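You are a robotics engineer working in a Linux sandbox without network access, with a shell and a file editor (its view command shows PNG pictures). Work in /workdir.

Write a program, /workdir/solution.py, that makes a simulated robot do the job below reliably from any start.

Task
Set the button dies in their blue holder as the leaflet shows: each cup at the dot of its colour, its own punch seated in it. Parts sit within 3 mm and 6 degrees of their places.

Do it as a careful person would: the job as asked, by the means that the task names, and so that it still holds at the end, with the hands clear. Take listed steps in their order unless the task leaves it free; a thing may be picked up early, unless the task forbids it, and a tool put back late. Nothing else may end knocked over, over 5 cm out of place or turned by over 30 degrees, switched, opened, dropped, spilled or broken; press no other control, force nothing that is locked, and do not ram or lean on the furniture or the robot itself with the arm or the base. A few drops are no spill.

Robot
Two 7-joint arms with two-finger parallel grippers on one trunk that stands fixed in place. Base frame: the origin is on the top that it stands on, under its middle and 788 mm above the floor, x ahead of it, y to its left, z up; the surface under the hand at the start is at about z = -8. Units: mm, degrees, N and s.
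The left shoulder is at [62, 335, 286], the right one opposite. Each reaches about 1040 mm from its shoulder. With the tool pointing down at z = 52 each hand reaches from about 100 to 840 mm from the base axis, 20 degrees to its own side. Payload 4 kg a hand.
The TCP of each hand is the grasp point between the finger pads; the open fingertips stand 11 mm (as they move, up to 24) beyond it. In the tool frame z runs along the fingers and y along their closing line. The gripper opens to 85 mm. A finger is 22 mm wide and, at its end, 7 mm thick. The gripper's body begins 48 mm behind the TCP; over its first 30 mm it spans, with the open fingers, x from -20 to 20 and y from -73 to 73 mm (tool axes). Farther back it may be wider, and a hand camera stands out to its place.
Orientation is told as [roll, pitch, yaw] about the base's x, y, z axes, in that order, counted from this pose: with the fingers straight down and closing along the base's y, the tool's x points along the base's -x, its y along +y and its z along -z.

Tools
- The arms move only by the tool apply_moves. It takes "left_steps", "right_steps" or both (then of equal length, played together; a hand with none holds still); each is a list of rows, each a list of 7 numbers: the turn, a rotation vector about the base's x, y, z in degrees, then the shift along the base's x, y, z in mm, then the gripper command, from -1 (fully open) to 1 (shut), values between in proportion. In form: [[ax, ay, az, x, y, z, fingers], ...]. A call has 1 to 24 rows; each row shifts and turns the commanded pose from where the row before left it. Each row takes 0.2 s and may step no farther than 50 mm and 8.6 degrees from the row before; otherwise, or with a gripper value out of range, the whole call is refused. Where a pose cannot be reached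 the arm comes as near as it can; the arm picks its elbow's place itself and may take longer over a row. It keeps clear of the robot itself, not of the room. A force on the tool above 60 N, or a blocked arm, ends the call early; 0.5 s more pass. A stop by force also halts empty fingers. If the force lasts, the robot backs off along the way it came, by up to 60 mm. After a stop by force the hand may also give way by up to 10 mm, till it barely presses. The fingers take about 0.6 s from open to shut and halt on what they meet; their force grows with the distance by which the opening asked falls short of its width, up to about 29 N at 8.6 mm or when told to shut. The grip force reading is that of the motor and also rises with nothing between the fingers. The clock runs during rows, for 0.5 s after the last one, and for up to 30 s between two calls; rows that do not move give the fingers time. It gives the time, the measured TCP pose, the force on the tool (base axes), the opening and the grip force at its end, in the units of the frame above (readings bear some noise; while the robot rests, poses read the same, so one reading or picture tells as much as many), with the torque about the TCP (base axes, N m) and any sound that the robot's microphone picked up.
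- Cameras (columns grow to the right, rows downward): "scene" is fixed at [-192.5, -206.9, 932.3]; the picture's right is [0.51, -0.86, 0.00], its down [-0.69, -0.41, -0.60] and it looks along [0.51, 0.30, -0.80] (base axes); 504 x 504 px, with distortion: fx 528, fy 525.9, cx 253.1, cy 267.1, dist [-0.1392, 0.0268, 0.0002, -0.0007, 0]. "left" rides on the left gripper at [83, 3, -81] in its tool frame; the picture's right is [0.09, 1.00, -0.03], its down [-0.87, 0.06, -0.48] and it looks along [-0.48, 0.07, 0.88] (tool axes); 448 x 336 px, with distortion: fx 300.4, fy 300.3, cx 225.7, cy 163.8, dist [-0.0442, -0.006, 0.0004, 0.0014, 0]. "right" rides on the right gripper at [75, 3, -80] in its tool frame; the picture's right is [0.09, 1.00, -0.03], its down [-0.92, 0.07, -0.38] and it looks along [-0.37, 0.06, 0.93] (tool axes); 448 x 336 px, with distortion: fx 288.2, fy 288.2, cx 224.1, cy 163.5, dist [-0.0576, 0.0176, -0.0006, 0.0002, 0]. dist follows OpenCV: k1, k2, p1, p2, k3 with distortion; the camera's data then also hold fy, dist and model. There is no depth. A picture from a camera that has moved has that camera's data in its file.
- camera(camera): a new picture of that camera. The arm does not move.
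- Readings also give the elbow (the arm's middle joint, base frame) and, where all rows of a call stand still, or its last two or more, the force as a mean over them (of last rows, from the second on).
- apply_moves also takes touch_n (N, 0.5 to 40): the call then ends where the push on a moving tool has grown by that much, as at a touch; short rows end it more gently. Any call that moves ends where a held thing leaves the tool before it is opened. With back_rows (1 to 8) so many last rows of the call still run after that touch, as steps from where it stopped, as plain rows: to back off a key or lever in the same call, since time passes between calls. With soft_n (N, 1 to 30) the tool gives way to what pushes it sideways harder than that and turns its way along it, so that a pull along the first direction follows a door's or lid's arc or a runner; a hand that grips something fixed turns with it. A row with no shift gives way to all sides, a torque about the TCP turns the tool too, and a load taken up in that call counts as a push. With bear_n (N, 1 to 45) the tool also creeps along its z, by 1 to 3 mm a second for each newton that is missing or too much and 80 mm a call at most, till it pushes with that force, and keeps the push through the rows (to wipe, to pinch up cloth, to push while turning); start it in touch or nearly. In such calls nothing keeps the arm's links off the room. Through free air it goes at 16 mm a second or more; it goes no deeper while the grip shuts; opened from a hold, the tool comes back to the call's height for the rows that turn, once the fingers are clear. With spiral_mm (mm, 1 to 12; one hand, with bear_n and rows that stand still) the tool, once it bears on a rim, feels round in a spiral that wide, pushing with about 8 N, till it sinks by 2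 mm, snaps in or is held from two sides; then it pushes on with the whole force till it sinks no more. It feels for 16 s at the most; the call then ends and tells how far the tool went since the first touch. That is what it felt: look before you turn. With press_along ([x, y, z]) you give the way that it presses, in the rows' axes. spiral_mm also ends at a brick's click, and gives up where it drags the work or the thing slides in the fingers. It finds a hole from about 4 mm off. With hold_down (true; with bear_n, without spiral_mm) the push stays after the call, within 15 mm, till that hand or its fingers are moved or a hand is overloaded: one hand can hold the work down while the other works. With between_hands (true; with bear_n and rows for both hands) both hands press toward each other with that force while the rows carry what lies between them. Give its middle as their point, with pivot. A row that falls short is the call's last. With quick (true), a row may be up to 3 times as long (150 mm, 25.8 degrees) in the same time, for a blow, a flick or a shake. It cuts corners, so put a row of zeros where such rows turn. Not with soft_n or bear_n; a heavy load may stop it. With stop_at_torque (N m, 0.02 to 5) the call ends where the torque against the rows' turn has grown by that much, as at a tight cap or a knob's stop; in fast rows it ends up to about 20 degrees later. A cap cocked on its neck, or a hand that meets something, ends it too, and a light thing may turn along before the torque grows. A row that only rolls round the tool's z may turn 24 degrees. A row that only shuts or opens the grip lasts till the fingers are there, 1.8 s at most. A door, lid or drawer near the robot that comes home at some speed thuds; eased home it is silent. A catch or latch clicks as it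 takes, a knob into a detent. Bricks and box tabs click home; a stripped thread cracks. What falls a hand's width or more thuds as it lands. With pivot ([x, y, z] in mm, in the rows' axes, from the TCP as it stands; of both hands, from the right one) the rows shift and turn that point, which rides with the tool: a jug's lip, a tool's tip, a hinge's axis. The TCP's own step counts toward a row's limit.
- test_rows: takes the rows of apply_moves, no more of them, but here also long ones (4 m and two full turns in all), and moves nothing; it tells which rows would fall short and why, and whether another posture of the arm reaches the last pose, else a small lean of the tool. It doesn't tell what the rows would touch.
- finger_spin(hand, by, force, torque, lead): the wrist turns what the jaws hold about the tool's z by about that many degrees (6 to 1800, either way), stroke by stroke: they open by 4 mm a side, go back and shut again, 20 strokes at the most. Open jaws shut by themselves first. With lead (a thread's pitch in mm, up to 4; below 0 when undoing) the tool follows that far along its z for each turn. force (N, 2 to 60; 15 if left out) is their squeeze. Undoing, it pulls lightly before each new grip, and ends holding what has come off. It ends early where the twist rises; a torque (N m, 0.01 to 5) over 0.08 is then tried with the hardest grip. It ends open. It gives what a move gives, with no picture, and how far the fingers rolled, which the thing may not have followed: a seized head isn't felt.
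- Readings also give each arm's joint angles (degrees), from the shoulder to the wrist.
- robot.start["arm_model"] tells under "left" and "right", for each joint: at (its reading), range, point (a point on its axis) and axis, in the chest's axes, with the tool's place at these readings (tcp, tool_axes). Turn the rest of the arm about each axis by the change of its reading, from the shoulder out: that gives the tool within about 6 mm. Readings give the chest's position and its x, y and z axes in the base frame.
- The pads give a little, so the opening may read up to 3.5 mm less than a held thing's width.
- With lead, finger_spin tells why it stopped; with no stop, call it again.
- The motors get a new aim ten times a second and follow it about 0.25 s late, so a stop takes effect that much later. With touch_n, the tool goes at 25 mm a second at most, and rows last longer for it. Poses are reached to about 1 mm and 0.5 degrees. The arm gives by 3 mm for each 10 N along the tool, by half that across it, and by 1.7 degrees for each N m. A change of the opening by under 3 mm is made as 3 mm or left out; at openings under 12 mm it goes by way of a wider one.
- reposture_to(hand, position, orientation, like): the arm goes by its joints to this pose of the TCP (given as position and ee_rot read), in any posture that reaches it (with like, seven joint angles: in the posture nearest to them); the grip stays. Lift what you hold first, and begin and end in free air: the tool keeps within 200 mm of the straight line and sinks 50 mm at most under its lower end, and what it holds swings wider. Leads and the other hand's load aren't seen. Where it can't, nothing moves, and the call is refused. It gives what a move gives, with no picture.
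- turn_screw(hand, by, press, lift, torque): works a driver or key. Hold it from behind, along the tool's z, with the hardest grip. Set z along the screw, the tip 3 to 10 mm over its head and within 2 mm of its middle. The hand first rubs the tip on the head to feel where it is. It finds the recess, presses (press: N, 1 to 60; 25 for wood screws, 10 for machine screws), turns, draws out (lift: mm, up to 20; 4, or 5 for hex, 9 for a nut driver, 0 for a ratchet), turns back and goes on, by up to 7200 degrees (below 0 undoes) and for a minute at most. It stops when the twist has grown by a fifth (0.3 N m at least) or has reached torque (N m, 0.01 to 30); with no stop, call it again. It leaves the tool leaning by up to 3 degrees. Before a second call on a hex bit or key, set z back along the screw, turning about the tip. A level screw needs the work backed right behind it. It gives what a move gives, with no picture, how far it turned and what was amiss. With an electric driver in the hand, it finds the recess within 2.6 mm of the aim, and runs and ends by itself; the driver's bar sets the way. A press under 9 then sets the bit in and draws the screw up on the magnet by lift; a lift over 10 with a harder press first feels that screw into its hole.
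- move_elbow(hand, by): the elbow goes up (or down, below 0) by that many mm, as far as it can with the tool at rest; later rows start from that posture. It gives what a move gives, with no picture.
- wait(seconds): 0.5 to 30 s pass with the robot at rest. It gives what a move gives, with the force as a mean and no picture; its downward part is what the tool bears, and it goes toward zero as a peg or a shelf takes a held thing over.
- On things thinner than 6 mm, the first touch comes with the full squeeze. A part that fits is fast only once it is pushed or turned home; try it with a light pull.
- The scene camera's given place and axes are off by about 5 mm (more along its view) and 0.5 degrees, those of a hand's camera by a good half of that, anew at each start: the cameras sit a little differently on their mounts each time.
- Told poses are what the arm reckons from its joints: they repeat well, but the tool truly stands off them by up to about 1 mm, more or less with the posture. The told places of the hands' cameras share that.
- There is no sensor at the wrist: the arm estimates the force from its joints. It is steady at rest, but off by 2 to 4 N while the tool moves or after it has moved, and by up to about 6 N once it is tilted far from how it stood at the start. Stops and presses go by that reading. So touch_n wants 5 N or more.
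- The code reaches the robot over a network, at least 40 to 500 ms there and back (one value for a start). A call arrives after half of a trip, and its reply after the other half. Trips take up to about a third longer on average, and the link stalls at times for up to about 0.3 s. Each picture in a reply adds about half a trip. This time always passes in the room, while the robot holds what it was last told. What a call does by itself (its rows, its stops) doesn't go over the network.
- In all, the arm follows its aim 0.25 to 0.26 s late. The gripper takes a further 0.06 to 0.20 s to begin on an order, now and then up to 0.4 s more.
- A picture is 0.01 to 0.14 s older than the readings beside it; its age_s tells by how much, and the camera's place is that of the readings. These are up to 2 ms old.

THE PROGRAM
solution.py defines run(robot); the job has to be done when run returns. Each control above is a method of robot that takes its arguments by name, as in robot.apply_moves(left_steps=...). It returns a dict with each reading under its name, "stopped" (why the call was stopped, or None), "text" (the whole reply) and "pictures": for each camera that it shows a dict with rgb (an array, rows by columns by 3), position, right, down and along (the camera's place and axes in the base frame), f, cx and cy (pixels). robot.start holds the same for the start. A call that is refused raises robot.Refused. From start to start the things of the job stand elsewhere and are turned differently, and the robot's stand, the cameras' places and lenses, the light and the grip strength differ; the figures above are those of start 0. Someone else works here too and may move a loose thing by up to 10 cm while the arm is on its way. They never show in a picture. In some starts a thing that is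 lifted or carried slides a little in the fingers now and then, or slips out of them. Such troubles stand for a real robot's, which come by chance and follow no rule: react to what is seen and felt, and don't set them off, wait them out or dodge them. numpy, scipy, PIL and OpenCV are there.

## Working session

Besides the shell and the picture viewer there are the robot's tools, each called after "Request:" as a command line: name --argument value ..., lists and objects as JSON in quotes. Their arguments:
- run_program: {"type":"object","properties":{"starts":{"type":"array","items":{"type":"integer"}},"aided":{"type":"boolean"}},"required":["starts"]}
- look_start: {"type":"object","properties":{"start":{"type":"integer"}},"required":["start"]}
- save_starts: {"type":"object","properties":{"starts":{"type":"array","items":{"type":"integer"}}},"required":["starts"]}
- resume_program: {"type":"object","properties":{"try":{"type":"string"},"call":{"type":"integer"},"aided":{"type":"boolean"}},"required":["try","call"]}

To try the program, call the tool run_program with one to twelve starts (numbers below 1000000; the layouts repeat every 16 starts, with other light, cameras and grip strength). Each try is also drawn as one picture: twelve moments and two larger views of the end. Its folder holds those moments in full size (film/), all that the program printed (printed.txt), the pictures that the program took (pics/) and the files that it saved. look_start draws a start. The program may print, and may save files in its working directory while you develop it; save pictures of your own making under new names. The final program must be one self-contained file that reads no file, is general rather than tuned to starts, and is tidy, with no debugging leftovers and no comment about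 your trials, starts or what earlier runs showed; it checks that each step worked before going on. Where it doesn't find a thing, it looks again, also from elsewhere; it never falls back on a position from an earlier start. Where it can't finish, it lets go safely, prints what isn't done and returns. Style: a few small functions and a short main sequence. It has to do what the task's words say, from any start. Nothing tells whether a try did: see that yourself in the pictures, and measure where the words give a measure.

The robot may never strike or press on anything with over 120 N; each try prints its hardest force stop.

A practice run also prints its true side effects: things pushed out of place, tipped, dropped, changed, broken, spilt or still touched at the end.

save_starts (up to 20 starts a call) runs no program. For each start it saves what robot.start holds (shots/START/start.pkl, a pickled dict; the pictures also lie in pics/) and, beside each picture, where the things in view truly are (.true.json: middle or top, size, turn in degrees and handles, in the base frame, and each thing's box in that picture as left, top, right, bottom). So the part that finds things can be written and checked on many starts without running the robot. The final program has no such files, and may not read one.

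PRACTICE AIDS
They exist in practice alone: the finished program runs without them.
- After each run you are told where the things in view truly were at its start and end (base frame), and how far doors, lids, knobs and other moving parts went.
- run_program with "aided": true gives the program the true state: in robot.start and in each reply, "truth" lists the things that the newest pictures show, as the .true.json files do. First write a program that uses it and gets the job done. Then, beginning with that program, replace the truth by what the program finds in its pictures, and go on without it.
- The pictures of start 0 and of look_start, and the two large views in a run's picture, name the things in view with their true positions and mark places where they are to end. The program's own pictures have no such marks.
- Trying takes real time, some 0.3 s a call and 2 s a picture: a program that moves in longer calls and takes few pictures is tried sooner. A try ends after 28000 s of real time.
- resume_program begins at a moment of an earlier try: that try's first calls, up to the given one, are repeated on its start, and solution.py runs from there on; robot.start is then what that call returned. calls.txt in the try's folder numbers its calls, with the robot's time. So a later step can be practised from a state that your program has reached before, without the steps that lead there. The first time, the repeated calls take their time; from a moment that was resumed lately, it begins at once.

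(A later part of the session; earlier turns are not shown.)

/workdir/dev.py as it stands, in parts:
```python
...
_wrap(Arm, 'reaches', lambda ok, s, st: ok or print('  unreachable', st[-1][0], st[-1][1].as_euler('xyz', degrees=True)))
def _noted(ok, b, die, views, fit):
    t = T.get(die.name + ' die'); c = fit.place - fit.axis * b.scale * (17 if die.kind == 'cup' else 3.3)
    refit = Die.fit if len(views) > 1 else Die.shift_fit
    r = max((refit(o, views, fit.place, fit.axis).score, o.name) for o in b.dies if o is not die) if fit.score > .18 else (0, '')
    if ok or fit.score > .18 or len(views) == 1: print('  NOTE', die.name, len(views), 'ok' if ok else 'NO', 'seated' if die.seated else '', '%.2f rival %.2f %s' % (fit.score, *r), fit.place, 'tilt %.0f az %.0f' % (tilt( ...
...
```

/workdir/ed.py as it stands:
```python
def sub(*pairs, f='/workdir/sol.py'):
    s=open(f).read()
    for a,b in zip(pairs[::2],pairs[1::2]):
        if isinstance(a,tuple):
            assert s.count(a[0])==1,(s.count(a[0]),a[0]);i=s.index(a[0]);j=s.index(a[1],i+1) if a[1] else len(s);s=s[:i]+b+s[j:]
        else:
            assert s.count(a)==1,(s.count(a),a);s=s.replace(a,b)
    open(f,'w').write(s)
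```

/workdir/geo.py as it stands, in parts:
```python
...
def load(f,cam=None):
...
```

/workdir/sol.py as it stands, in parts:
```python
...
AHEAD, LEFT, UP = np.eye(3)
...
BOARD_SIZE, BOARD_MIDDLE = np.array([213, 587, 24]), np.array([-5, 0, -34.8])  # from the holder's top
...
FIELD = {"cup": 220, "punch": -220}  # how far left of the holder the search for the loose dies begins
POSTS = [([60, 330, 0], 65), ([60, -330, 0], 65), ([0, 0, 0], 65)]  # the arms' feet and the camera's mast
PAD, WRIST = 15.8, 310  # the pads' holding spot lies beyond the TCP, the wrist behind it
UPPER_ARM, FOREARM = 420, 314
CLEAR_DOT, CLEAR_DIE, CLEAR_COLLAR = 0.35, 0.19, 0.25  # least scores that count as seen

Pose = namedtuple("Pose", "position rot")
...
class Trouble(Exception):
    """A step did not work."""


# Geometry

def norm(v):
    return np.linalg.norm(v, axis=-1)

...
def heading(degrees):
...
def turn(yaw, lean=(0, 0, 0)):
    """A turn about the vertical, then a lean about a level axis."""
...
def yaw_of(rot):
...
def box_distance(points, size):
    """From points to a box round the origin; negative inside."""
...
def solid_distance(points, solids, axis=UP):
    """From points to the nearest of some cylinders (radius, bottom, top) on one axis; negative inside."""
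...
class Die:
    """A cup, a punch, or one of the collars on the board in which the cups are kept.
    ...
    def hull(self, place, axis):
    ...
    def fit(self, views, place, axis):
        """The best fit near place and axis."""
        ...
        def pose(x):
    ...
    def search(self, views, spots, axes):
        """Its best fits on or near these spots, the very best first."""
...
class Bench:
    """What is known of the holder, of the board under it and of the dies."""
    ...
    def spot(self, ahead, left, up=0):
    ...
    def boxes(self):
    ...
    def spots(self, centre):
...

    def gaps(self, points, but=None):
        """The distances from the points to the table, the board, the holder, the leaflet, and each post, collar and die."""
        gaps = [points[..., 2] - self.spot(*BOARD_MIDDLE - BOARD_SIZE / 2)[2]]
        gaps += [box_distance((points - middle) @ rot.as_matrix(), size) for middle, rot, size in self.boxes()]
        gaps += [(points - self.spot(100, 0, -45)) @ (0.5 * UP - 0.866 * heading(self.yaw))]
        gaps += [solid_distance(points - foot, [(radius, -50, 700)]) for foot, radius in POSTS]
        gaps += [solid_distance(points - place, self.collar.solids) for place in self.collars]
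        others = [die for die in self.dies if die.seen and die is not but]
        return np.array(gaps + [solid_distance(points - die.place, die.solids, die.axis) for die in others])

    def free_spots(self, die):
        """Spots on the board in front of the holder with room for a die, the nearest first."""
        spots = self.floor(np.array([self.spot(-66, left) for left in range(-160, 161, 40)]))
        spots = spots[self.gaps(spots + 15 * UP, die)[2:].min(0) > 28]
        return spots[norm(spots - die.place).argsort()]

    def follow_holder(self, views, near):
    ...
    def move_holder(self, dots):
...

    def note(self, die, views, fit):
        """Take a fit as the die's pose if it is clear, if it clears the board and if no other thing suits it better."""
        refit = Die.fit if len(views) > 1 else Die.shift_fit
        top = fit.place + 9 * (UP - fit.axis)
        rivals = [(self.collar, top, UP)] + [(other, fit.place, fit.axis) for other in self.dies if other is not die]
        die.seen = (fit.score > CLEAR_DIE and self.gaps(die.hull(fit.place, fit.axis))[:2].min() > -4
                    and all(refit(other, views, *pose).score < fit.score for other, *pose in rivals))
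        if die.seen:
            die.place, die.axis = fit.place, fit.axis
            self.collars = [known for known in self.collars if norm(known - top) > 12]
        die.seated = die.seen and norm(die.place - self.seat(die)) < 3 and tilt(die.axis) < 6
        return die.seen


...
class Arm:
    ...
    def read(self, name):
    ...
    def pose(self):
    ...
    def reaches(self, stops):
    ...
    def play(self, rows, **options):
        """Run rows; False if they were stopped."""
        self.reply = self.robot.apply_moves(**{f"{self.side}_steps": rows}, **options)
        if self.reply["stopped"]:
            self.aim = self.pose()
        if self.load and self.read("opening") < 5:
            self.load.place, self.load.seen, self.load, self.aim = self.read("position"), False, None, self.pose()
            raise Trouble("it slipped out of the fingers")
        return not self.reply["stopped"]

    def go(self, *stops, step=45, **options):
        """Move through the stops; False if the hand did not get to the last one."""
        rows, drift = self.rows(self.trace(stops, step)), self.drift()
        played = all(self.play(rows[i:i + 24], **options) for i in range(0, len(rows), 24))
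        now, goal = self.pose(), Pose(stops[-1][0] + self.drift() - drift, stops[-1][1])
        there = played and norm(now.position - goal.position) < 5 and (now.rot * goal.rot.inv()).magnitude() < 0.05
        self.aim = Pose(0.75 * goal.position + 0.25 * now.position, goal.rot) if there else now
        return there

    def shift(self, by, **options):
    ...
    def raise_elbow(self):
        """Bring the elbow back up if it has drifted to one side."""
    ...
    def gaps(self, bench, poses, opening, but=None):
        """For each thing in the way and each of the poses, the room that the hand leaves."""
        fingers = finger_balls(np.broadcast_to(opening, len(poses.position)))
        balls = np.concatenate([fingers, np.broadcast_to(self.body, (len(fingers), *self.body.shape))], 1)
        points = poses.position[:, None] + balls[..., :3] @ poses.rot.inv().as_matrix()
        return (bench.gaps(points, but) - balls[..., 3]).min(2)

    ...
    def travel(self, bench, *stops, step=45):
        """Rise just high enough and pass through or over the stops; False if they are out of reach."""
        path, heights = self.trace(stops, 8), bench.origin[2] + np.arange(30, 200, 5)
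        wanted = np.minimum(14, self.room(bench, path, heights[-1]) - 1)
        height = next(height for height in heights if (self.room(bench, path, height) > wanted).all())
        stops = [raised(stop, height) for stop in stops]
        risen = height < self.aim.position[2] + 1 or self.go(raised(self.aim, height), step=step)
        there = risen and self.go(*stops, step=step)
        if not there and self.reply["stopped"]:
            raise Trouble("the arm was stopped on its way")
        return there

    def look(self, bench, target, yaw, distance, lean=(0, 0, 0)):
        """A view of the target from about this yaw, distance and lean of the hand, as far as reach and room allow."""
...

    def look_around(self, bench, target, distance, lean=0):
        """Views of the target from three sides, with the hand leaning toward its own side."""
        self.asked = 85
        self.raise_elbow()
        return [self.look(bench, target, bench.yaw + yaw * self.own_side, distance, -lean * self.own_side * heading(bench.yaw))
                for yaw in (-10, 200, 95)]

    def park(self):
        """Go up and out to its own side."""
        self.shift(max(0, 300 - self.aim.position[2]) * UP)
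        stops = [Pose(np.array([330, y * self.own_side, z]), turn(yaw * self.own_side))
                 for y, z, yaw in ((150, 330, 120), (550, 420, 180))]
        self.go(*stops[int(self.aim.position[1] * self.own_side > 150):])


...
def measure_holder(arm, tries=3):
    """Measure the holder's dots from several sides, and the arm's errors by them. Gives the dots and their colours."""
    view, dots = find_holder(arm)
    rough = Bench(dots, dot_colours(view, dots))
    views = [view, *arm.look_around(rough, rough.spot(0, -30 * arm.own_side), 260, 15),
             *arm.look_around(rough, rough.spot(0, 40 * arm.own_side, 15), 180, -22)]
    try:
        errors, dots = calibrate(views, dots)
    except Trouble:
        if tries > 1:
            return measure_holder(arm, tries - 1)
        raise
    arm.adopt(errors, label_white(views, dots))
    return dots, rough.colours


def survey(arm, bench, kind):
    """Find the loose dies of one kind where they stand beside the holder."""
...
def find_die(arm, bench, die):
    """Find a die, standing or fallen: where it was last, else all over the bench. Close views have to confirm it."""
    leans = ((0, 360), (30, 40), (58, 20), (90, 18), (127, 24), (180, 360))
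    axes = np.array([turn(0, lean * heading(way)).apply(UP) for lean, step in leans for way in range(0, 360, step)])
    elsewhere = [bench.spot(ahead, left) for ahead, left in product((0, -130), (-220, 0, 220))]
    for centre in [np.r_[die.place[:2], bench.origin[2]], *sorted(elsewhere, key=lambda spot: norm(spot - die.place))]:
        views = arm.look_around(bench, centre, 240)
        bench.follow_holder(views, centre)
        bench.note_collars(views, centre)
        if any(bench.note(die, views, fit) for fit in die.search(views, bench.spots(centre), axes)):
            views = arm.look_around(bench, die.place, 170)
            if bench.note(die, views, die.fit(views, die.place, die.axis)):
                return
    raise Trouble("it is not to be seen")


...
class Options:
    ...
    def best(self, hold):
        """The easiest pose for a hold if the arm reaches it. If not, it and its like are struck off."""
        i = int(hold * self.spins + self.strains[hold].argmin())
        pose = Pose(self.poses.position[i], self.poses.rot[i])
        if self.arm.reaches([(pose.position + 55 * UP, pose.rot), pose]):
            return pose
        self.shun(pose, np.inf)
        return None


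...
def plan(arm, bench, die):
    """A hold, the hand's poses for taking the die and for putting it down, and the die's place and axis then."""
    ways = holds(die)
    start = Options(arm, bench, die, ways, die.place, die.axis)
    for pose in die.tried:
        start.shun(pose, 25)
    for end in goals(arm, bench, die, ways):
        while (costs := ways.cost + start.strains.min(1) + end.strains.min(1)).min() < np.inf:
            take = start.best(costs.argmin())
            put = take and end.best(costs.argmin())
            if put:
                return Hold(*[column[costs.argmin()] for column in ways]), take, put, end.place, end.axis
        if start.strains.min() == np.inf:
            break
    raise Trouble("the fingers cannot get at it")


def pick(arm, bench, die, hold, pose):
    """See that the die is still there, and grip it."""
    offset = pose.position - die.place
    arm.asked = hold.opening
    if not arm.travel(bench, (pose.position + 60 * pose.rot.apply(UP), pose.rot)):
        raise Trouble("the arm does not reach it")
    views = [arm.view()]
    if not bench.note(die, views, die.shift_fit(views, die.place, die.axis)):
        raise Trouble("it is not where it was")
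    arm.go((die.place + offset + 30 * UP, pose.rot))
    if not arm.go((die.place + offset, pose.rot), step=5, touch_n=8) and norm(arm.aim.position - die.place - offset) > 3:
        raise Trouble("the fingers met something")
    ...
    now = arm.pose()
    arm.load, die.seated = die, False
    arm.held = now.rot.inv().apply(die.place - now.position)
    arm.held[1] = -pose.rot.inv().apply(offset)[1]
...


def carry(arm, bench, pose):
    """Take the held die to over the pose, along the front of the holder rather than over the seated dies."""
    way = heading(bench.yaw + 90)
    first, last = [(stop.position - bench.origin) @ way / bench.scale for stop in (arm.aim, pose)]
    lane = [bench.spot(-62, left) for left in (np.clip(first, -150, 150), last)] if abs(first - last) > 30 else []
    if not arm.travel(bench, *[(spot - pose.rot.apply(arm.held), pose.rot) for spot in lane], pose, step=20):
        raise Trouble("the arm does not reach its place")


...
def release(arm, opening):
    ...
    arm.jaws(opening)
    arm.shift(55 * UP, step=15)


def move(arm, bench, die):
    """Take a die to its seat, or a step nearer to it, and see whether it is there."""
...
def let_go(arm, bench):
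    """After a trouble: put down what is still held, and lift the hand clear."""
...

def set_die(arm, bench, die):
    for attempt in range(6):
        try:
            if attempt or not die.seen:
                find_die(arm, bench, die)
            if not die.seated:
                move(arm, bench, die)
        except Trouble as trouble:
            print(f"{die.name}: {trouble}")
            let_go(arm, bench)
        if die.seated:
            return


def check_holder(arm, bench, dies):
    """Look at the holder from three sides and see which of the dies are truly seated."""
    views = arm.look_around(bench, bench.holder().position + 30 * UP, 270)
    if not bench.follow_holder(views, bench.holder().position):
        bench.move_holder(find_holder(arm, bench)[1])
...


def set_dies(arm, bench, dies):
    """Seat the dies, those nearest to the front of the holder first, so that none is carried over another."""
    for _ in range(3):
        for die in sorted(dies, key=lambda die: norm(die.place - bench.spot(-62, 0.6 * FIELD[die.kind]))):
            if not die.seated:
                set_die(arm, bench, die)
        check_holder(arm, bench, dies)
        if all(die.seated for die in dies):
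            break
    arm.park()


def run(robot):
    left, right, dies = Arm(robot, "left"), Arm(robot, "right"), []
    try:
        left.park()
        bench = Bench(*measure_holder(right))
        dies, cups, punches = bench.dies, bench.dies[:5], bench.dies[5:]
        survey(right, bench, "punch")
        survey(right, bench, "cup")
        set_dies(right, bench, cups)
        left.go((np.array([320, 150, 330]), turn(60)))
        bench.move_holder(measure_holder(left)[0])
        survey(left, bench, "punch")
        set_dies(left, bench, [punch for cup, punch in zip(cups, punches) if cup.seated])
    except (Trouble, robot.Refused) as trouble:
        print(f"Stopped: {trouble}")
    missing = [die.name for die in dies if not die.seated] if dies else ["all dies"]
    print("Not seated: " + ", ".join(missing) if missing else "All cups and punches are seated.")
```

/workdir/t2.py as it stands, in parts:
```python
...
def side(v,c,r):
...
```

```bash
cd /workdir && python - <<'EOF'
from ed import sub
sub(
"POSTS = [([60, 330, 0], 65), ([60, -330, 0], 65), ([0, 0, 0], 65)]", "POSTS = [([60, 330, 0], 90), ([60, -330, 0], 90), ([0, 0, 0], 65)]",
'''    """A step did not work."""
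''','''    """A step did not work."""


class Stuck(Trouble):
    """A step did not work, and repeating it at once will not help."""
''',
("    def gaps(self, points, but=None):","    def free_spots"),
'''    def gaps(self, points, but=None):
        """The distances from the points to the table, the board, the holder, and each collar and die."""
        gaps = [points[..., 2] - self.spot(*BOARD_MIDDLE - BOARD_SIZE / 2)[2]]
        gaps += [box_distance((points - middle) @ rot.as_matrix(), size) for middle, rot, size in self.boxes()]
        gaps += [solid_distance(points - place, self.collar.solids) for place in self.collars]
        others = [die for die in self.dies if die.seen and die is not but]
        return np.array(gaps + [solid_distance(points - die.place, die.solids, die.axis) for die in others])

    def margins(self, points):
        """The distances from the points to the leaflet, which leans behind the board, and to the robot's trunk and posts."""
        slope = (points - self.spot(100, 0, -45)) @ (0.5 * UP - 0.866 * heading(self.yaw))
        beside = abs((points - self.spot(0, 110)) @ heading(self.yaw + 90)) - 240
        posts = [solid_distance(points - foot, [(radius, -50, 700)]) for foot, radius in POSTS]
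        return np.array([beside.clip(slope, slope + 100), points[..., 0] + 20, *posts])

''',
("    def note(self, die, views, fit):","        if die.seen:\n            die.place"),
'''    def note(self, die, views, fit, least=CLEAR_DIE):
        """Take a fit as the die's pose if it is clear, if it lies in nothing else and if no other thing suits it better."""
        refit = Die.fit if len(views) > 1 else Die.shift_fit
        top, core = fit.place + 9 * (UP - fit.axis), fit.place - 7 * fit.axis
        rivals = [(self.collar, top, UP)] + [(other, fit.place, fit.axis) for other in self.dies if other is not die]
        die.seen = (fit.score > least and self.gaps(die.hull(fit.place, fit.axis))[:2].min() > -4
                    and self.gaps(core, die).min() > 2
                    and all(refit(other, views, *pose).score < fit.score + 0.06 * other.seen for other, *pose in rivals))
''',
("        if self.load and self.read(\"opening\") < 5:","    def go(self"),
'''        if self.load and (self.read("opening") < self.gripped - 4 or "left the tool" in str(self.reply["stopped"])):
            self.reply = self.robot.wait(seconds=0.5)
            self.aim, self.gripped = self.pose(), self.read("opening")
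            self.load.place, self.load.seen = self.aim.position, False
            self.load = self.load if self.gripped > 6 else None
            raise Trouble("it slipped in the fingers" if self.load else "it slipped out of the fingers")
        return not self.reply["stopped"]

''',
"        return (bench.gaps(points, but) - balls[..., 3]).min(2)",
"        return (np.vstack([bench.gaps(points, but), bench.margins(points)]) - balls[..., 3]).min(2)",
'''        there = risen and self.go(*stops, step=step)
        if not there and self.reply["stopped"]:
            raise Trouble("the arm was stopped on its way")
        return there
''','''        for way in (stops, stops[-1:]):
            if risen and self.go(*way, step=step):
                return True
            if self.reply["stopped"]:
                raise Trouble("the arm was stopped on its way")
        return False
''',
("    def look_around(self","    def park"),
'''    def look_around(self, bench, target, distance, slant=13, lean=0):
        """Views of the target from three sides. The hand slants away from the target and leans toward its own side."""
        self.asked = 85
        self.raise_elbow()
        return [self.look(bench, target, yaw, distance, slant * heading(yaw - 90) - lean * self.own_side * heading(bench.yaw))
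                for yaw in bench.yaw + self.own_side * np.array([-10, 200, 95])]

''',
"260, 15),","260, 0, 15),","180, -22)]","180, 0, -22)]",
"    elsewhere = [bench.spot(ahead, left) for ahead, left in product((0, -130), (-220, 0, 220))]",
"    elsewhere = [bench.spot(*at) for at in (*product((0, -130), (-220, 0, 220)), (130, -220), (0, -400), (0, 380))]",
"        if any(bench.note(die, views, fit) for fit in die.search(views, bench.spots(centre), axes)):",
"        if any(bench.note(die, views, fit, 0.8 * CLEAR_DIE) for fit in die.search(views, bench.spots(centre), axes)):",
'raise Trouble("it is not to be seen")','raise Stuck("it is not to be seen")',
'raise Trouble("the fingers cannot get at it")','raise Stuck("the fingers cannot get at it")',
"        if self.arm.reaches([(pose.position + 55 * UP, pose.rot), pose]):",
"        if self.arm.reaches([(pose.position + by, pose.rot) for by in (HOVER * pose.rot.apply(UP), HOVER * UP, 0)]):",
"(pose.position + 60 * pose.rot.apply(UP), pose.rot)","(pose.position + HOVER * pose.rot.apply(UP), pose.rot)",
"    arm.shift(55 * UP, step=15)","    arm.shift(HOVER * UP, step=15)",
"UPPER_ARM, FOREARM = 420, 314\n","UPPER_ARM, FOREARM = 420, 314\nHOVER = 58  # how far from a grip the hand pauses to look\n",
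"    arm.load, die.seated = die, False\n","    arm.load, arm.gripped, die.seated = die, arm.read(\"opening\"), False\n",
("    way = heading(bench.yaw + 90)\n","        raise Trouble(\"the arm does not reach its place\")"),
'''    first, last = [(stop.position - bench.origin) @ heading(bench.yaw + 90) / bench.scale for stop in (arm.aim, pose)]
    upright = turn(yaw_of(pose.rot))
    lane = [(bench.spot(-62, left) - upright.apply(arm.held), upright) for left in (np.clip(first, -150, 150), last)]
    if not arm.travel(bench, *lane, pose, step=20):
''',
("def set_die(arm","def check_holder"),
'''def set_die(arm, bench, die):
    """Seat one die, finding it anew whenever a step goes wrong."""
    for attempt in range(6):
        try:
            if attempt or not die.seen:
                find_die(arm, bench, die)
            if not die.seated:
                move(arm, bench, die)
        except Trouble as trouble:
            print(f"{die.name}: {trouble}")
            let_go(arm, bench)
            if isinstance(trouble, Stuck):
                return
        if die.seated:
            return


''',
("def set_dies(arm",None),
'''def set_dies(arm, bench, dies):
    """Seat the dies, those nearest to the front of the holder first, so that none is carried over another."""
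    for _ in range(3):
        for die in sorted(dies, key=lambda die: norm(die.place - bench.spot(-62, 0.6 * FIELD[die.kind]))):
            if not die.seated:
                set_die(arm, bench, die)
        check_holder(arm, bench, dies)
        if all(die.seated for die in dies):
            return


def run(robot):
    left, right, dies = Arm(robot, "left"), Arm(robot, "right"), []
    try:
        left.park()
        bench = Bench(*measure_holder(right))
        dies, cups, punches = bench.dies, bench.dies[:5], bench.dies[5:]
        survey(right, bench, "punch")
        survey(right, bench, "cup")
        set_dies(right, bench, cups)
        right.park()
        left.go((np.array([320, 150, 330]), turn(60)))
        bench.move_holder(measure_holder(left)[0])
        survey(left, bench, "punch")
        set_dies(left, bench, [punch for cup, punch in zip(cups, punches) if cup.seated])
    except (Trouble, robot.Refused) as trouble:
        print(f"Stopped: {trouble}")
    right.park()
    left.park()
    missing = [die.name for die in dies if not die.seated] if dies else ["all dies"]
    print("Not seated: " + ", ".join(missing) if missing else "All cups and punches are seated.")
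''')
sub("def _noted(ok, b, die, views, fit):","def _noted(ok, b, die, views, fit, least=0):",f='dev.py')
EOF
python t33.py 0 24; cat sol.py dev.py > solution.py
```

```text
0 blue punch holder [287.  20.] at [  20. -271.   -6.] tilt 90 az -80: [0/0 lay49] [35/55 seat] 29s
1 blue cup holder [276. 106.] at [-72. -12.  -6.] tilt 90 az 29: [35/55 seat] 2s
2 yellow cup holder [254.  24.] at [-1. 91. 13.] tilt 90 az -17: [45/45 seat] 2s
3 black punch holder [238.  16.] at [ 52. -56.  -4.] tilt 90 az 121: [0/0 lay-53] [42/50 seat] 29s
4 yellow cup holder [315.  50.] at [ 16. -80.  13.] tilt 90 az -12: [40/50 seat] 2s
5 black cup holder [302.  88.] at [ 30. -28.  19.] tilt 90 az -99: [45/55 seat] 2s
6 yellow punch holder [278.  29.] at [ -41. -287.   -9.] tilt 127 az -177: [26/15 lay57] [35/55 seat] 29s
7 green cup holder [286.  99.] at [-33.  90.  -8.] tilt 90 az 6: [35/55 stand] [0/0 seat] 13s
8 black cup holder [259. 110.] at [-50. -63.  -4.] tilt 90 az -20: [47/45 seat] 2s
9 yellow punch holder [308.  22.] at [  32. -236.   -9.] tilt 127 az 128: [22/15 lay-148] [50/40 seat] 28s
10 green cup holder [316.  12.] at [-32. -46.  15.] tilt 90 az 20: [35/55 seat] 2s
11 green cup holder [242.  49.] at [-91. 210.  -8.] tilt 90 az -156: [15/0 lay-58] [0/0 lay-58] [35/55 seat] 65s
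12 black punch holder [253. 105.] at [ -41. -266.   -4.] tilt 90 az 3: [50/40 seat] 2s
13 black cup holder [308.  94.] at [ 18. 234.  -4.] tilt 90 az -97: [30/60 seat] 2s
14 yellow cup holder [305.  31.] at [ 56.  68. -10.] tilt 90 az -116: [0/0 lay-175] [35/55 seat] 33s
15 green punch holder [292.  89.] at [  39. -247.   -8.] tilt 90 az -63: [0/0 lay-154] [35/55 seat] 29s
16 black cup holder [281.  40.] at [-15. 292.  -4.] tilt 90 az 136: [15/15 lay170] [38/55 seat] 33s
17 yellow cup holder [306.   6.] at [ 82. 188. -10.] tilt 90 az 129: [40/50 stand] [0/0 seat] 9s
18 green punch holder [266.  76.] at [ -58. -259.   -9.] tilt 127 az -167: [26/15 lay-65] [40/50 seat] 28s
19 green cup holder [268. 103.] at [ 49. 278.  -8.] tilt 90 az -106: [15/21 lay145] [35/55 seat] 34s
20 red cup holder [255.  44.] at [ 17. -84.  12.] tilt 90 az 160: [0/0 lay141] [35/55 stand] [0/0 seat] 38s
21 black punch holder [300.  62.] at [  43. -247.   -4.] tilt 90 az 69: [33/60 seat] 2s
22 blue cup holder [263.  11.] at [-56. -81.  -6.] tilt 90 az 43: [42/50 stand] [0/0 seat] 6s
23 blue cup holder [292.  67.] at [  48. -127.   -6.] tilt 90 az 105: [30/60 stand] [0/0 seat] 6s
```

Request:
run_program --starts '[100,101,102,103,104,105,106,107]' --aided true

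```text
start 100: the program ran to its end; ended at 119 s after 41 calls; force stops 0; side effects: dr cup yellow is still touched; picture: runs/015_start100/film.png
truly, at the start (base frame, mm): red cup die middle [323.0, 345.0, 40.0], turned -139.0 degrees; red punch die middle [259.0, -106.0, 39.0], turned 58.0 degrees; yellow cup die middle [211.0, 262.0, 40.0], turned 111.0 degrees; yellow punch die middle [373.0, -84.0, 39.0], turned 31.0 degrees; green cup die middle [268.0, 304.0, 40.0], turned -13.0 degrees; green punch die middle [379.0, -153.0, 39.0], turned 153.0 degrees; blue cup die middle [203.0, 333.0, 40.0], turned -16.0 degrees; blue punch die middle [323.0, -156.0, 39.0], turned -22.0 degrees; black cup die middle [331.0, 271.0, 40.0], turned -54.0 degrees; black punch die middle [258.0, -207.0, 39.0], turned 7.0 degrees; iron heat dial middle [403.0, 500.0, 74.0], turned to 0.0 degrees (shut 0.0, open 270.0); starch bottle trigger middle [602.0, -26.0, 175.0], turned to -0.0 degrees (shut 0.0, open 20.0); iron middle [388.0, 499.0, 71.0], turned 6.0 degrees; die holder middle [297.0, 77.0, 32.0], turned -84.0 degrees; iron plug middle [668.0, 589.0, 105.0], turned -84.0 degrees; green work board middle [292.0, 76.0, 16.0], turned -84.0 degrees
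truly, at the end (base frame, mm): red cup die middle [323.0, 345.0, 40.0], turned -139.0 degrees; yellow cup die middle [212.0, 262.0, 60.0], turned 111.0 degrees; yellow punch die middle [373.0, -84.0, 39.0], turned 31.0 degrees; green cup die middle [268.0, 304.0, 40.0], turned -13.0 degrees; green punch die middle [379.0, -153.0, 39.0], turned 153.0 degrees; blue cup die middle [203.0, 333.0, 40.0], turned -16.0 degrees; blue punch die middle [323.0, -156.0, 39.0], turned -22.0 degrees; black cup die middle [331.0, 271.0, 40.0], turned -54.0 degrees; green work board middle [292.0, 76.0, 16.0], turned -84.0 degrees; die holder middle [297.0, 77.0, 32.0], turned -84.0 degrees; die set leaflet middle [504.0, 209.0, 128.0], turned -84.0 degrees; iron heat dial middle [403.0, 500.0, 74.0], turned to 0.0 degrees (shut 0.0, open 270.0); iron middle [388.0, 499.0, 71.0], turned 6.0 degrees; orange t-shirt middle [46.0, 523.0, 28.0], its own corners (two of the hem, then the upper outer ends) [[130.0, 479.0, -3.0], [-43.0, 440.0, 0.0], [-21.0, 511.0, -4.0], [67.0, 528.0, -4.0]], the middle of its top edge [-20.0, 533.0, -3.0], 18% lying open; button blank middle [98.0, 662.0, -1.0], turned -100.0 degrees; sewing box right lid middle [485.0, 816.0, 100.0], turned to -0.0 degrees (shut 0.0, open 115.0)
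truly, parts that move: iron heat dial turns from 0 (shut) to 270 (open) degrees: 0 at the start, 0 to 0 on the way, 0 at the end; starch bottle trigger turns from 0 (shut) to 20 (open) degrees: -0 at the start, -0 to -0 on the way, -0 at the end; sewing box right lid turns from 0 (shut) to 115 (open) degrees: -0 at the start, -0 to -0 on the way, -0 at the end; bobbin winder start key slides from 0 (shut) to 2 (open) mm: -0 at the start, -0 to -0 on the way, -0 at the end
Traceback (most recent call last):
ValueError: operands could not be broadcast together with shapes (17,) (12,) 

 cpu 36

start 101: the program ran to its end; ended at 120 s after 41 calls; force stops 0; side effects: dr cup yellow is still touched; picture: runs/015_start101/film.png
truly, at the start (base frame, mm): red cup die middle [294.0, 306.0, 41.0], turned -82.0 degrees; red punch die middle [367.0, -132.0, 41.0], turned -4.0 degrees; yellow cup die middle [188.0, 222.0, 41.0], turned 128.0 degrees; yellow punch die middle [257.0, -147.0, 41.0], turned 50.0 degrees; green cup die middle [178.0, 290.0, 41.0], turned 128.0 degrees; green punch die middle [359.0, -193.0, 41.0], turned 135.0 degrees; blue cup die middle [242.0, 264.0, 41.0], turned 50.0 degrees; blue punch die middle [316.0, -175.0, 41.0], turned -30.0 degrees; black cup die middle [304.0, 234.0, 41.0], turned -82.0 degrees; black punch die middle [239.0, -229.0, 41.0], turned -9.0 degrees; iron heat dial middle [350.0, 468.0, 77.0], turned to 0.0 degrees (shut 0.0, open 270.0); die holder middle [277.0, 44.0, 34.0], turned -82.0 degrees; starch bottle trigger middle [625.0, -64.0, 179.0], turned to -0.0 degrees (shut 0.0, open 20.0); die set leaflet middle [460.0, 181.0, 131.0], turned -82.0 degrees; green work board middle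 [272.0, 44.0, 19.0], turned -82.0 degrees; starch bottle middle [603.0, -86.0, 111.0], turned -135.0 degrees
truly, at the end (base frame, mm): red cup die middle [294.0, 306.0, 41.0], turned -82.0 degrees; red punch die middle [367.0, -132.0, 41.0], turned -4.0 degrees; yellow cup die middle [188.0, 221.0, 62.0], turned 128.0 degrees; green cup die middle [178.0, 290.0, 41.0], turned 128.0 degrees; green punch die middle [359.0, -193.0, 41.0], turned 135.0 degrees; blue cup die middle [242.0, 264.0, 41.0], turned 50.0 degrees; blue punch die middle [316.0, -175.0, 41.0], turned -30.0 degrees; black cup die middle [304.0, 234.0, 41.0], turned -82.0 degrees; green work board middle [272.0, 44.0, 19.0], turned -82.0 degrees; die holder middle [277.0, 44.0, 34.0], turned -82.0 degrees; die set leaflet middle [460.0, 181.0, 131.0], turned -82.0 degrees; iron heat dial middle [350.0, 468.0, 77.0], turned to 0.0 degrees (shut 0.0, open 270.0); iron middle [335.0, 466.0, 74.0], turned 8.0 degrees; orange t-shirt middle [-8.0, 479.0, 31.0], its own corners (two of the hem, then the upper outer ends) [[77.0, 438.0, 0.0], [-94.0, 393.0, 3.0], [-74.0, 465.0, -1.0], [13.0, 485.0, -1.0]], the middle of its top edge [-74.0, 487.0, 0.0], 18% lying open; sewing box right lid middle [422.0, 786.0, 103.0], turned to -0.0 degrees (shut 0.0, open 115.0); iron plug middle [612.0, 565.0, 108.0], turned -82.0 degrees
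truly, parts that move: iron heat dial turns from 0 (shut) to 270 (open) degrees: 0 at the start, 0 to 0 on the way, 0 at the end; starch bottle trigger turns from 0 (shut) to 20 (open) degrees: -0 at the start, -0 to -0 on the way, -0 at the end; sewing box right lid turns from 0 (shut) to 115 (open) degrees: -0 at the start, -0 to -0 on the way, -0 at the end
Traceback (most recent call last):
ValueError: operands could not be broadcast together with shapes (17,) (12,) 

 cpu 37

start 102: the program ran to its end; ended at 118 s after 41 calls; force stops 0; side effects: dr cup yellow is still touched; picture: runs/015_start102/film.png
truly, at the start (base frame, mm): red cup die middle [335.0, 250.0, 41.0], turned -98.0 degrees; red punch die middle [292.0, -183.0, 41.0], turned 11.0 degrees; yellow cup die middle [213.0, 198.0, 41.0], turned -98.0 degrees; yellow punch die middle [151.0, -180.0, 41.0], turned -15.0 degrees; green cup die middle [222.0, 265.0, 41.0], turned -98.0 degrees; green punch die middle [283.0, -240.0, 41.0], turned -55.0 degrees; blue cup die middle [275.0, 224.0, 41.0], turned 147.0 degrees; blue punch die middle [210.0, -215.0, 41.0], turned 135.0 degrees; black cup die middle [326.0, 179.0, 41.0], turned -152.0 degrees; black punch die middle [166.0, -236.0, 41.0], turned 154.0 degrees; die set leaflet middle [464.0, 91.0, 132.0], turned -98.0 degrees; iron heat dial middle [434.0, 397.0, 78.0], turned to 0.0 degrees (shut 0.0, open 270.0); die holder middle [251.0, 8.0, 34.0], turned -98.0 degrees; iron middle [420.0, 399.0, 75.0], turned -8.0 degrees; green work board middle [246.0, 9.0, 19.0], turned -98.0 degrees; starch bottle middle [523.0, -182.0, 112.0], turned -101.0 degrees
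truly, at the end (base frame, mm): red cup die middle [335.0, 250.0, 41.0], turned -98.0 degrees; red punch die middle [292.0, -183.0, 41.0], turned 11.0 degrees; yellow cup die middle [214.0, 198.0, 62.0], turned -97.0 degrees; yellow punch die middle [151.0, -180.0, 41.0], turned -15.0 degrees; green cup die middle [222.0, 265.0, 41.0], turned -98.0 degrees; blue cup die middle [275.0, 224.0, 41.0], turned 147.0 degrees; blue punch die middle [210.0, -215.0, 41.0], turned 135.0 degrees; black cup die middle [326.0, 179.0, 41.0], turned -152.0 degrees; black punch die middle [166.0, -236.0, 41.0], turned 154.0 degrees; green work board middle [246.0, 9.0, 19.0], turned -98.0 degrees; die holder middle [251.0, 8.0, 34.0], turned -98.0 degrees; die set leaflet middle [464.0, 91.0, 132.0], turned -98.0 degrees; iron heat dial middle [434.0, 397.0, 78.0], turned to 0.0 degrees (shut 0.0, open 270.0); iron middle [420.0, 399.0, 75.0], turned -8.0 degrees; orange t-shirt middle [93.0, 503.0, 32.0], its own corners (two of the hem, then the upper outer ends) [[164.0, 441.0, 1.0], [-13.0, 443.0, 4.0], [25.0, 507.0, 0.0], [114.0, 503.0, 0.0]], the middle of its top edge [31.0, 529.0, 1.0], 18% lying open; coat button middle [323.0, 618.0, 6.0], turned -110.0 degrees
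truly, parts that move: iron heat dial turns from 0 (shut) to 270 (open) degrees: 0 at the start, 0 to 0 on the way, 0 at the end
Traceback (most recent call last):
ValueError: operands could not be broadcast together with shapes (17,) (12,) 

 cpu 36

start 103: the program ran to its end; ended at 115 s after 41 calls; force stops 0; side effects: dr cup yellow is still touched; picture: runs/015_start103/film.png
truly, at the start (base frame, mm): red cup die middle [368.0, 304.0, 34.0], turned -89.0 degrees; red punch die middle [271.0, -128.0, 34.0], turned 155.0 degrees; yellow cup die middle [253.0, 233.0, 34.0], turned 5.0 degrees; yellow punch die middle [378.0, -120.0, 34.0], turned -150.0 degrees; green cup die middle [252.0, 302.0, 34.0], turned -89.0 degrees; green punch die middle [319.0, -181.0, 34.0], turned -21.0 degrees; blue cup die middle [311.0, 269.0, 34.0], turned 23.0 degrees; blue punch die middle [373.0, -214.0, 34.0], turned 123.0 degrees; black cup die middle [369.0, 231.0, 34.0], turned -89.0 degrees; black punch die middle [268.0, -183.0, 34.0], turned -41.0 degrees; die holder middle [320.0, 48.0, 27.0], turned -89.0 degrees; die set leaflet middle [518.0, 162.0, 124.0], turned -89.0 degrees; green work board middle [315.0, 48.0, 12.0], turned -89.0 degrees; iron heat dial middle [443.0, 460.0, 71.0], turned to 0.0 degrees (shut 0.0, open 270.0); iron middle [429.0, 460.0, 67.0], turned 1.0 degrees; starch bottle middle [647.0, -75.0, 104.0], turned -84.0 degrees
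truly, at the end (base frame, mm): red cup die middle [368.0, 304.0, 34.0], turned -89.0 degrees; red punch die middle [271.0, -128.0, 34.0], turned 155.0 degrees; yellow cup die middle [251.0, 233.0, 55.0], turned 6.0 degrees; green cup die middle [252.0, 302.0, 34.0], turned -89.0 degrees; green punch die middle [319.0, -181.0, 34.0], turned -21.0 degrees; blue cup die middle [311.0, 269.0, 34.0], turned 23.0 degrees; blue punch die middle [373.0, -214.0, 34.0], turned 123.0 degrees; black cup die middle [369.0, 231.0, 34.0], turned -89.0 degrees; black punch die middle [268.0, -183.0, 34.0], turned -41.0 degrees; green work board middle [315.0, 48.0, 12.0], turned -89.0 degrees; die holder middle [320.0, 48.0, 27.0], turned -89.0 degrees; die set leaflet middle [518.0, 162.0, 124.0], turned -89.0 degrees; iron heat dial middle [443.0, 460.0, 71.0], turned to 0.0 degrees (shut 0.0, open 270.0); iron middle [429.0, 460.0, 67.0], turned 1.0 degrees; orange t-shirt middle [90.0, 515.0, 24.0], its own corners (two of the hem, then the upper outer ends) [[170.0, 463.0, -7.0], [-6.0, 440.0, -3.0], [22.0, 509.0, -7.0], [111.0, 518.0, -7.0]], the middle of its top edge [25.0, 531.0, -7.0], 18% lying open; coat button middle [301.0, 662.0, -1.0], turned -101.0 degrees
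truly, parts that move: iron heat dial turns from 0 (shut) to 270 (open) degrees: 0 at the start, 0 to 0 on the way, 0 at the end; bobbin winder start key slides from 0 (shut) to 2 (open) mm: -0 at the start, -0 to -0 on the way, -0 at the end
Traceback (most recent call last):
ValueError: operands could not be broadcast together with shapes (17,) (12,) 

 cpu 36

start 104: the program ran to its end; ended at 113 s after 41 calls; force stops 0; side effects: dr cup yellow is still touched; picture: runs/015_start104/film.png
truly, at the start (base frame, mm): red cup die middle [337.0, 373.0, 35.0], turned 166.0 degrees; red punch die middle [372.0, -65.0, 34.0], turned -48.0 degrees; yellow cup die middle [224.0, 297.0, 35.0], turned -87.0 degrees; yellow punch die middle [243.0, -60.0, 34.0], turned 147.0 degrees; green cup die middle [220.0, 366.0, 35.0], turned -97.0 degrees; green punch die middle [310.0, -123.0, 34.0], turned 172.0 degrees; blue cup die middle [281.0, 335.0, 35.0], turned -87.0 degrees; blue punch die middle [364.0, -159.0, 34.0], turned -13.0 degrees; black cup die middle [341.0, 300.0, 35.0], turned -87.0 degrees; black punch die middle [249.0, -150.0, 34.0], turned -166.0 degrees; iron heat dial middle [406.0, 529.0, 70.0], turned to 0.0 degrees (shut 0.0, open 270.0); die holder middle [299.0, 112.0, 27.0], turned -87.0 degrees; green work board middle [294.0, 112.0, 12.0], turned -87.0 degrees; iron middle [391.0, 528.0, 67.0], turned 3.0 degrees; die set leaflet middle [492.0, 233.0, 124.0], turned -87.0 degrees; starch bottle middle [609.0, -45.0, 104.0], turned -135.0 degrees
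truly, at the end (base frame, mm): red cup die middle [337.0, 373.0, 35.0], turned 166.0 degrees; yellow cup die middle [224.0, 297.0, 54.0], turned -87.0 degrees; yellow punch die middle [243.0, -60.0, 34.0], turned 147.0 degrees; green cup die middle [220.0, 366.0, 35.0], turned -97.0 degrees; blue cup die middle [281.0, 335.0, 35.0], turned -87.0 degrees; black cup die middle [341.0, 300.0, 35.0], turned -87.0 degrees; black punch die middle [249.0, -150.0, 34.0], turned -166.0 degrees; green work board middle [294.0, 112.0, 12.0], turned -87.0 degrees; die holder middle [299.0, 112.0, 27.0], turned -87.0 degrees; die set leaflet middle [492.0, 233.0, 124.0], turned -87.0 degrees; iron heat dial middle [406.0, 529.0, 70.0], turned to 0.0 degrees (shut 0.0, open 270.0); iron middle [391.0, 528.0, 67.0], turned 3.0 degrees; orange t-shirt middle [50.0, 568.0, 24.0], its own corners (two of the hem, then the upper outer ends) [[132.0, 520.0, -7.0], [-42.0, 490.0, -4.0], [-17.0, 560.0, -8.0], [71.0, 573.0, -8.0]], the middle of its top edge [-15.0, 582.0, -7.0], 18% lying open
truly, parts that move: iron heat dial turns from 0 (shut) to 270 (open) degrees: 0 at the start, 0 to 0 on the way, 0 at the end
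Traceback (most recent call last):
ValueError: operands could not be broadcast together with shapes (17,) (12,) 

 cpu 37

start 105: the program ran to its end; ended at 115 s after 41 calls; force stops 0; side effects: dr cup yellow is still touched; picture: runs/015_start105/film.png
truly, at the start (base frame, mm): red cup die middle [332.0, 276.0, 38.0], turned -97.0 degrees; red punch die middle [183.0, -149.0, 37.0], turned -165.0 degrees; yellow cup die middle [208.0, 222.0, 38.0], turned -43.0 degrees; yellow punch die middle [264.0, -150.0, 37.0], turned -21.0 degrees; green cup die middle [216.0, 290.0, 38.0], turned -97.0 degrees; green punch die middle [214.0, -179.0, 37.0], turned -140.0 degrees; blue cup die middle [271.0, 249.0, 38.0], turned -164.0 degrees; blue punch die middle [296.0, -224.0, 37.0], turned 122.0 degrees; black cup die middle [323.0, 204.0, 38.0], turned -97.0 degrees; black punch die middle [149.0, -230.0, 37.0], turned -144.0 degrees; die set leaflet middle [460.0, 112.0, 127.0], turned -97.0 degrees; die holder middle [249.0, 27.0, 30.0], turned -97.0 degrees; sewing box right lid middle [579.0, 707.0, 99.0], turned to -0.0 degrees (shut 0.0, open 115.0); green work board middle [244.0, 28.0, 15.0], turned -97.0 degrees; iron heat dial middle [428.0, 419.0, 73.0], turned to 0.0 degrees (shut 0.0, open 270.0); coat button middle [318.0, 669.0, 1.0], turned -110.0 degrees
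truly, at the end (base frame, mm): red cup die middle [332.0, 276.0, 38.0], turned -97.0 degrees; red punch die middle [183.0, -149.0, 37.0], turned -165.0 degrees; yellow cup die middle [207.0, 221.0, 58.0], turned -43.0 degrees; yellow punch die middle [264.0, -150.0, 37.0], turned -21.0 degrees; green cup die middle [216.0, 290.0, 38.0], turned -97.0 degrees; green punch die middle [214.0, -179.0, 37.0], turned -140.0 degrees; blue cup die middle [271.0, 249.0, 38.0], turned -164.0 degrees; blue punch die middle [296.0, -224.0, 37.0], turned 122.0 degrees; black cup die middle [323.0, 204.0, 38.0], turned -97.0 degrees; black punch die middle [149.0, -230.0, 37.0], turned -144.0 degrees; green work board middle [244.0, 28.0, 15.0], turned -97.0 degrees; die holder middle [249.0, 27.0, 30.0], turned -97.0 degrees; die set leaflet middle [460.0, 112.0, 127.0], turned -97.0 degrees; iron heat dial middle [428.0, 419.0, 73.0], turned to 0.0 degrees (shut 0.0, open 270.0); iron middle [413.0, 420.0, 70.0], turned -7.0 degrees; orange t-shirt middle [85.0, 520.0, 27.0], its own corners (two of the hem, then the upper outer ends) [[157.0, 459.0, -4.0], [-20.0, 460.0, 0.0], [17.0, 524.0, -5.0], [106.0, 521.0, -5.0]], the middle of its top edge [23.0, 545.0, -4.0], 18% lying open
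truly, parts that move: sewing box right lid turns from 0 (shut) to 115 (open) degrees: -0 at the start, -0 to -0 on the way, -0 at the end; iron heat dial turns from 0 (shut) to 270 (open) degrees: 0 at the start, 0 to 0 on the way, 0 at the end
Traceback (most recent call last):
ValueError: operands could not be broadcast together with shapes (17,) (12,) 

 cpu 36

start 106: the program ran to its end; ended at 113 s after 41 calls; force stops 0; side effects: dr cup yellow is still touched; picture: runs/015_start106/film.png
truly, at the start (base frame, mm): red cup die middle [433.0, 227.0, 32.0], turned 47.0 degrees; red punch die middle [239.0, -173.0, 33.0], turned 104.0 degrees; yellow cup die middle [287.0, 198.0, 33.0], turned -100.0 degrees; yellow punch die middle [354.0, -184.0, 33.0], turned -38.0 degrees; green cup die middle [351.0, 221.0, 33.0], turned 3.0 degrees; green punch die middle [280.0, -227.0, 33.0], turned -24.0 degrees; blue cup die middle [299.0, 264.0, 33.0], turned -64.0 degrees; blue punch die middle [340.0, -237.0, 33.0], turned -168.0 degrees; black cup die middle [400.0, 175.0, 33.0], turned -100.0 degrees; black punch die middle [198.0, -233.0, 33.0], turned -6.0 degrees; coat button middle [418.0, 642.0, -2.0], turned -113.0 degrees; button dish middle [400.0, 630.0, 4.0], turned 170.0 degrees; coat button middle [413.0, 612.0, -2.0], turned -112.0 degrees; coat button middle [388.0, 647.0, -2.0], turned -97.0 degrees; coat button middle [382.0, 617.0, -2.0], turned -88.0 degrees; sewing box right lid middle [680.0, 668.0, 96.0], turned to -0.0 degrees (shut 0.0, open 115.0)
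truly, at the end (base frame, mm): red cup die middle [433.0, 227.0, 32.0], turned 47.0 degrees; red punch die middle [239.0, -173.0, 33.0], turned 104.0 degrees; yellow cup die middle [288.0, 197.0, 54.0], turned -100.0 degrees; yellow punch die middle [354.0, -184.0, 33.0], turned -38.0 degrees; green cup die middle [351.0, 221.0, 33.0], turned 3.0 degrees; green punch die middle [280.0, -227.0, 33.0], turned -24.0 degrees; blue cup die middle [299.0, 264.0, 33.0], turned -64.0 degrees; blue punch die middle [340.0, -237.0, 33.0], turned -168.0 degrees; black cup die middle [400.0, 175.0, 33.0], turned -100.0 degrees; black punch die middle [198.0, -233.0, 33.0], turned -6.0 degrees; green work board middle [314.0, 6.0, 11.0], turned -100.0 degrees; die holder middle [319.0, 5.0, 26.0], turned -100.0 degrees; die set leaflet middle [534.0, 80.0, 124.0], turned -100.0 degrees; iron heat dial middle [516.0, 387.0, 70.0], turned to 0.0 degrees (shut 0.0, open 270.0); iron middle [501.0, 389.0, 67.0], turned -10.0 degrees; orange t-shirt middle [178.0, 505.0, 24.0], its own corners (two of the hem, then the upper outer ends) [[247.0, 440.0, -7.0], [71.0, 449.0, -4.0], [111.0, 512.0, -8.0], [200.0, 505.0, -8.0]], the middle of its top edge [117.0, 533.0, -7.0], 18% lying open
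truly, parts that move: sewing box right lid turns from 0 (shut) to 115 (open) degrees: -0 at the start, -0 to -0 on the way, -0 at the end; iron heat dial turns from 0 (shut) to 270 (open) degrees: 0 at the start, 0 to 0 on the way, 0 at the end; bobbin winder start key slides from 0 (shut) to 2 (open) mm: -0 at the start, -0 to -0 on the way, -0 at the end
Traceback (most recent call last):
ValueError: operands could not be broadcast together with shapes (18,) (13,) 

 cpu 36

start 107: the program ran to its end; ended at 117 s after 41 calls; force stops 0; side effects: dr cup yellow is still touched; picture: runs/015_start107/film.png
truly, at the start (base frame, mm): red cup die middle [324.0, 291.0, 43.0], turned 117.0 degrees; red punch die middle [197.0, -127.0, 42.0], turned -16.0 degrees; yellow cup die middle [202.0, 229.0, 43.0], turned -19.0 degrees; yellow punch die middle [304.0, -174.0, 42.0], turned 120.0 degrees; green cup die middle [222.0, 273.0, 41.0], turned -44.0 degrees; green punch die middle [300.0, -236.0, 42.0], turned 180.0 degrees; blue cup die middle [264.0, 260.0, 43.0], turned 160.0 degrees; blue punch die middle [247.0, -186.0, 42.0], turned -123.0 degrees; black cup die middle [320.0, 218.0, 43.0], turned -160.0 degrees; black punch die middle [155.0, -232.0, 42.0], turned -86.0 degrees; die set leaflet middle [463.0, 134.0, 132.0], turned -93.0 degrees; die holder middle [256.0, 35.0, 35.0], turned -93.0 degrees; green work board middle [251.0, 36.0, 20.0], turned -93.0 degrees; iron heat dial middle [410.0, 437.0, 78.0], turned to 0.0 degrees (shut 0.0, open 270.0); starch bottle middle [538.0, -141.0, 111.0], turned -135.0 degrees; iron middle [395.0, 438.0, 75.0], turned -3.0 degrees
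truly, at the end (base frame, mm): red cup die middle [324.0, 291.0, 43.0], turned 117.0 degrees; red punch die middle [197.0, -127.0, 42.0], turned -16.0 degrees; yellow cup die middle [203.0, 229.0, 63.0], turned -19.0 degrees; yellow punch die middle [304.0, -174.0, 42.0], turned 120.0 degrees; green cup die middle [222.0, 273.0, 41.0], turned -44.0 degrees; blue cup die middle [264.0, 260.0, 43.0], turned 160.0 degrees; blue punch die middle [247.0, -186.0, 42.0], turned -123.0 degrees; black cup die middle [320.0, 218.0, 43.0], turned -160.0 degrees; black punch die middle [155.0, -232.0, 42.0], turned -86.0 degrees; green work board middle [251.0, 36.0, 20.0], turned -93.0 degrees; die holder middle [256.0, 35.0, 35.0], turned -93.0 degrees; die set leaflet middle [463.0, 134.0, 132.0], turned -93.0 degrees; iron heat dial middle [410.0, 437.0, 78.0], turned to 0.0 degrees (shut 0.0, open 270.0); iron middle [395.0, 438.0, 75.0], turned -3.0 degrees; orange t-shirt middle [61.0, 517.0, 32.0], its own corners (two of the hem, then the upper outer ends) [[137.0, 460.0, 1.0], [-39.0, 450.0, 4.0], [-6.0, 517.0, 0.0], [83.0, 519.0, 0.0]], the middle of its top edge [-2.0, 538.0, 1.0], 18% lying open; sewing box right lid middle [543.0, 735.0, 104.0], turned to -0.0 degrees (shut 0.0, open 115.0)
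truly, parts that move: iron heat dial turns from 0 (shut) to 270 (open) degrees: 0 at the start, 0 to 0 on the way, 0 at the end; sewing box right lid turns from 0 (shut) to 115 (open) degrees: -0 at the start, -0 to -0 on the way, -0 at the end; bobbin winder start key slides from 0 (shut) to 2 (open) mm: -0 at the start, -0 to -0 on the way, -0 at the end
Traceback (most recent call last):
ValueError: operands could not be broadcast together with shapes (18,) (13,) 

 cpu 35
```

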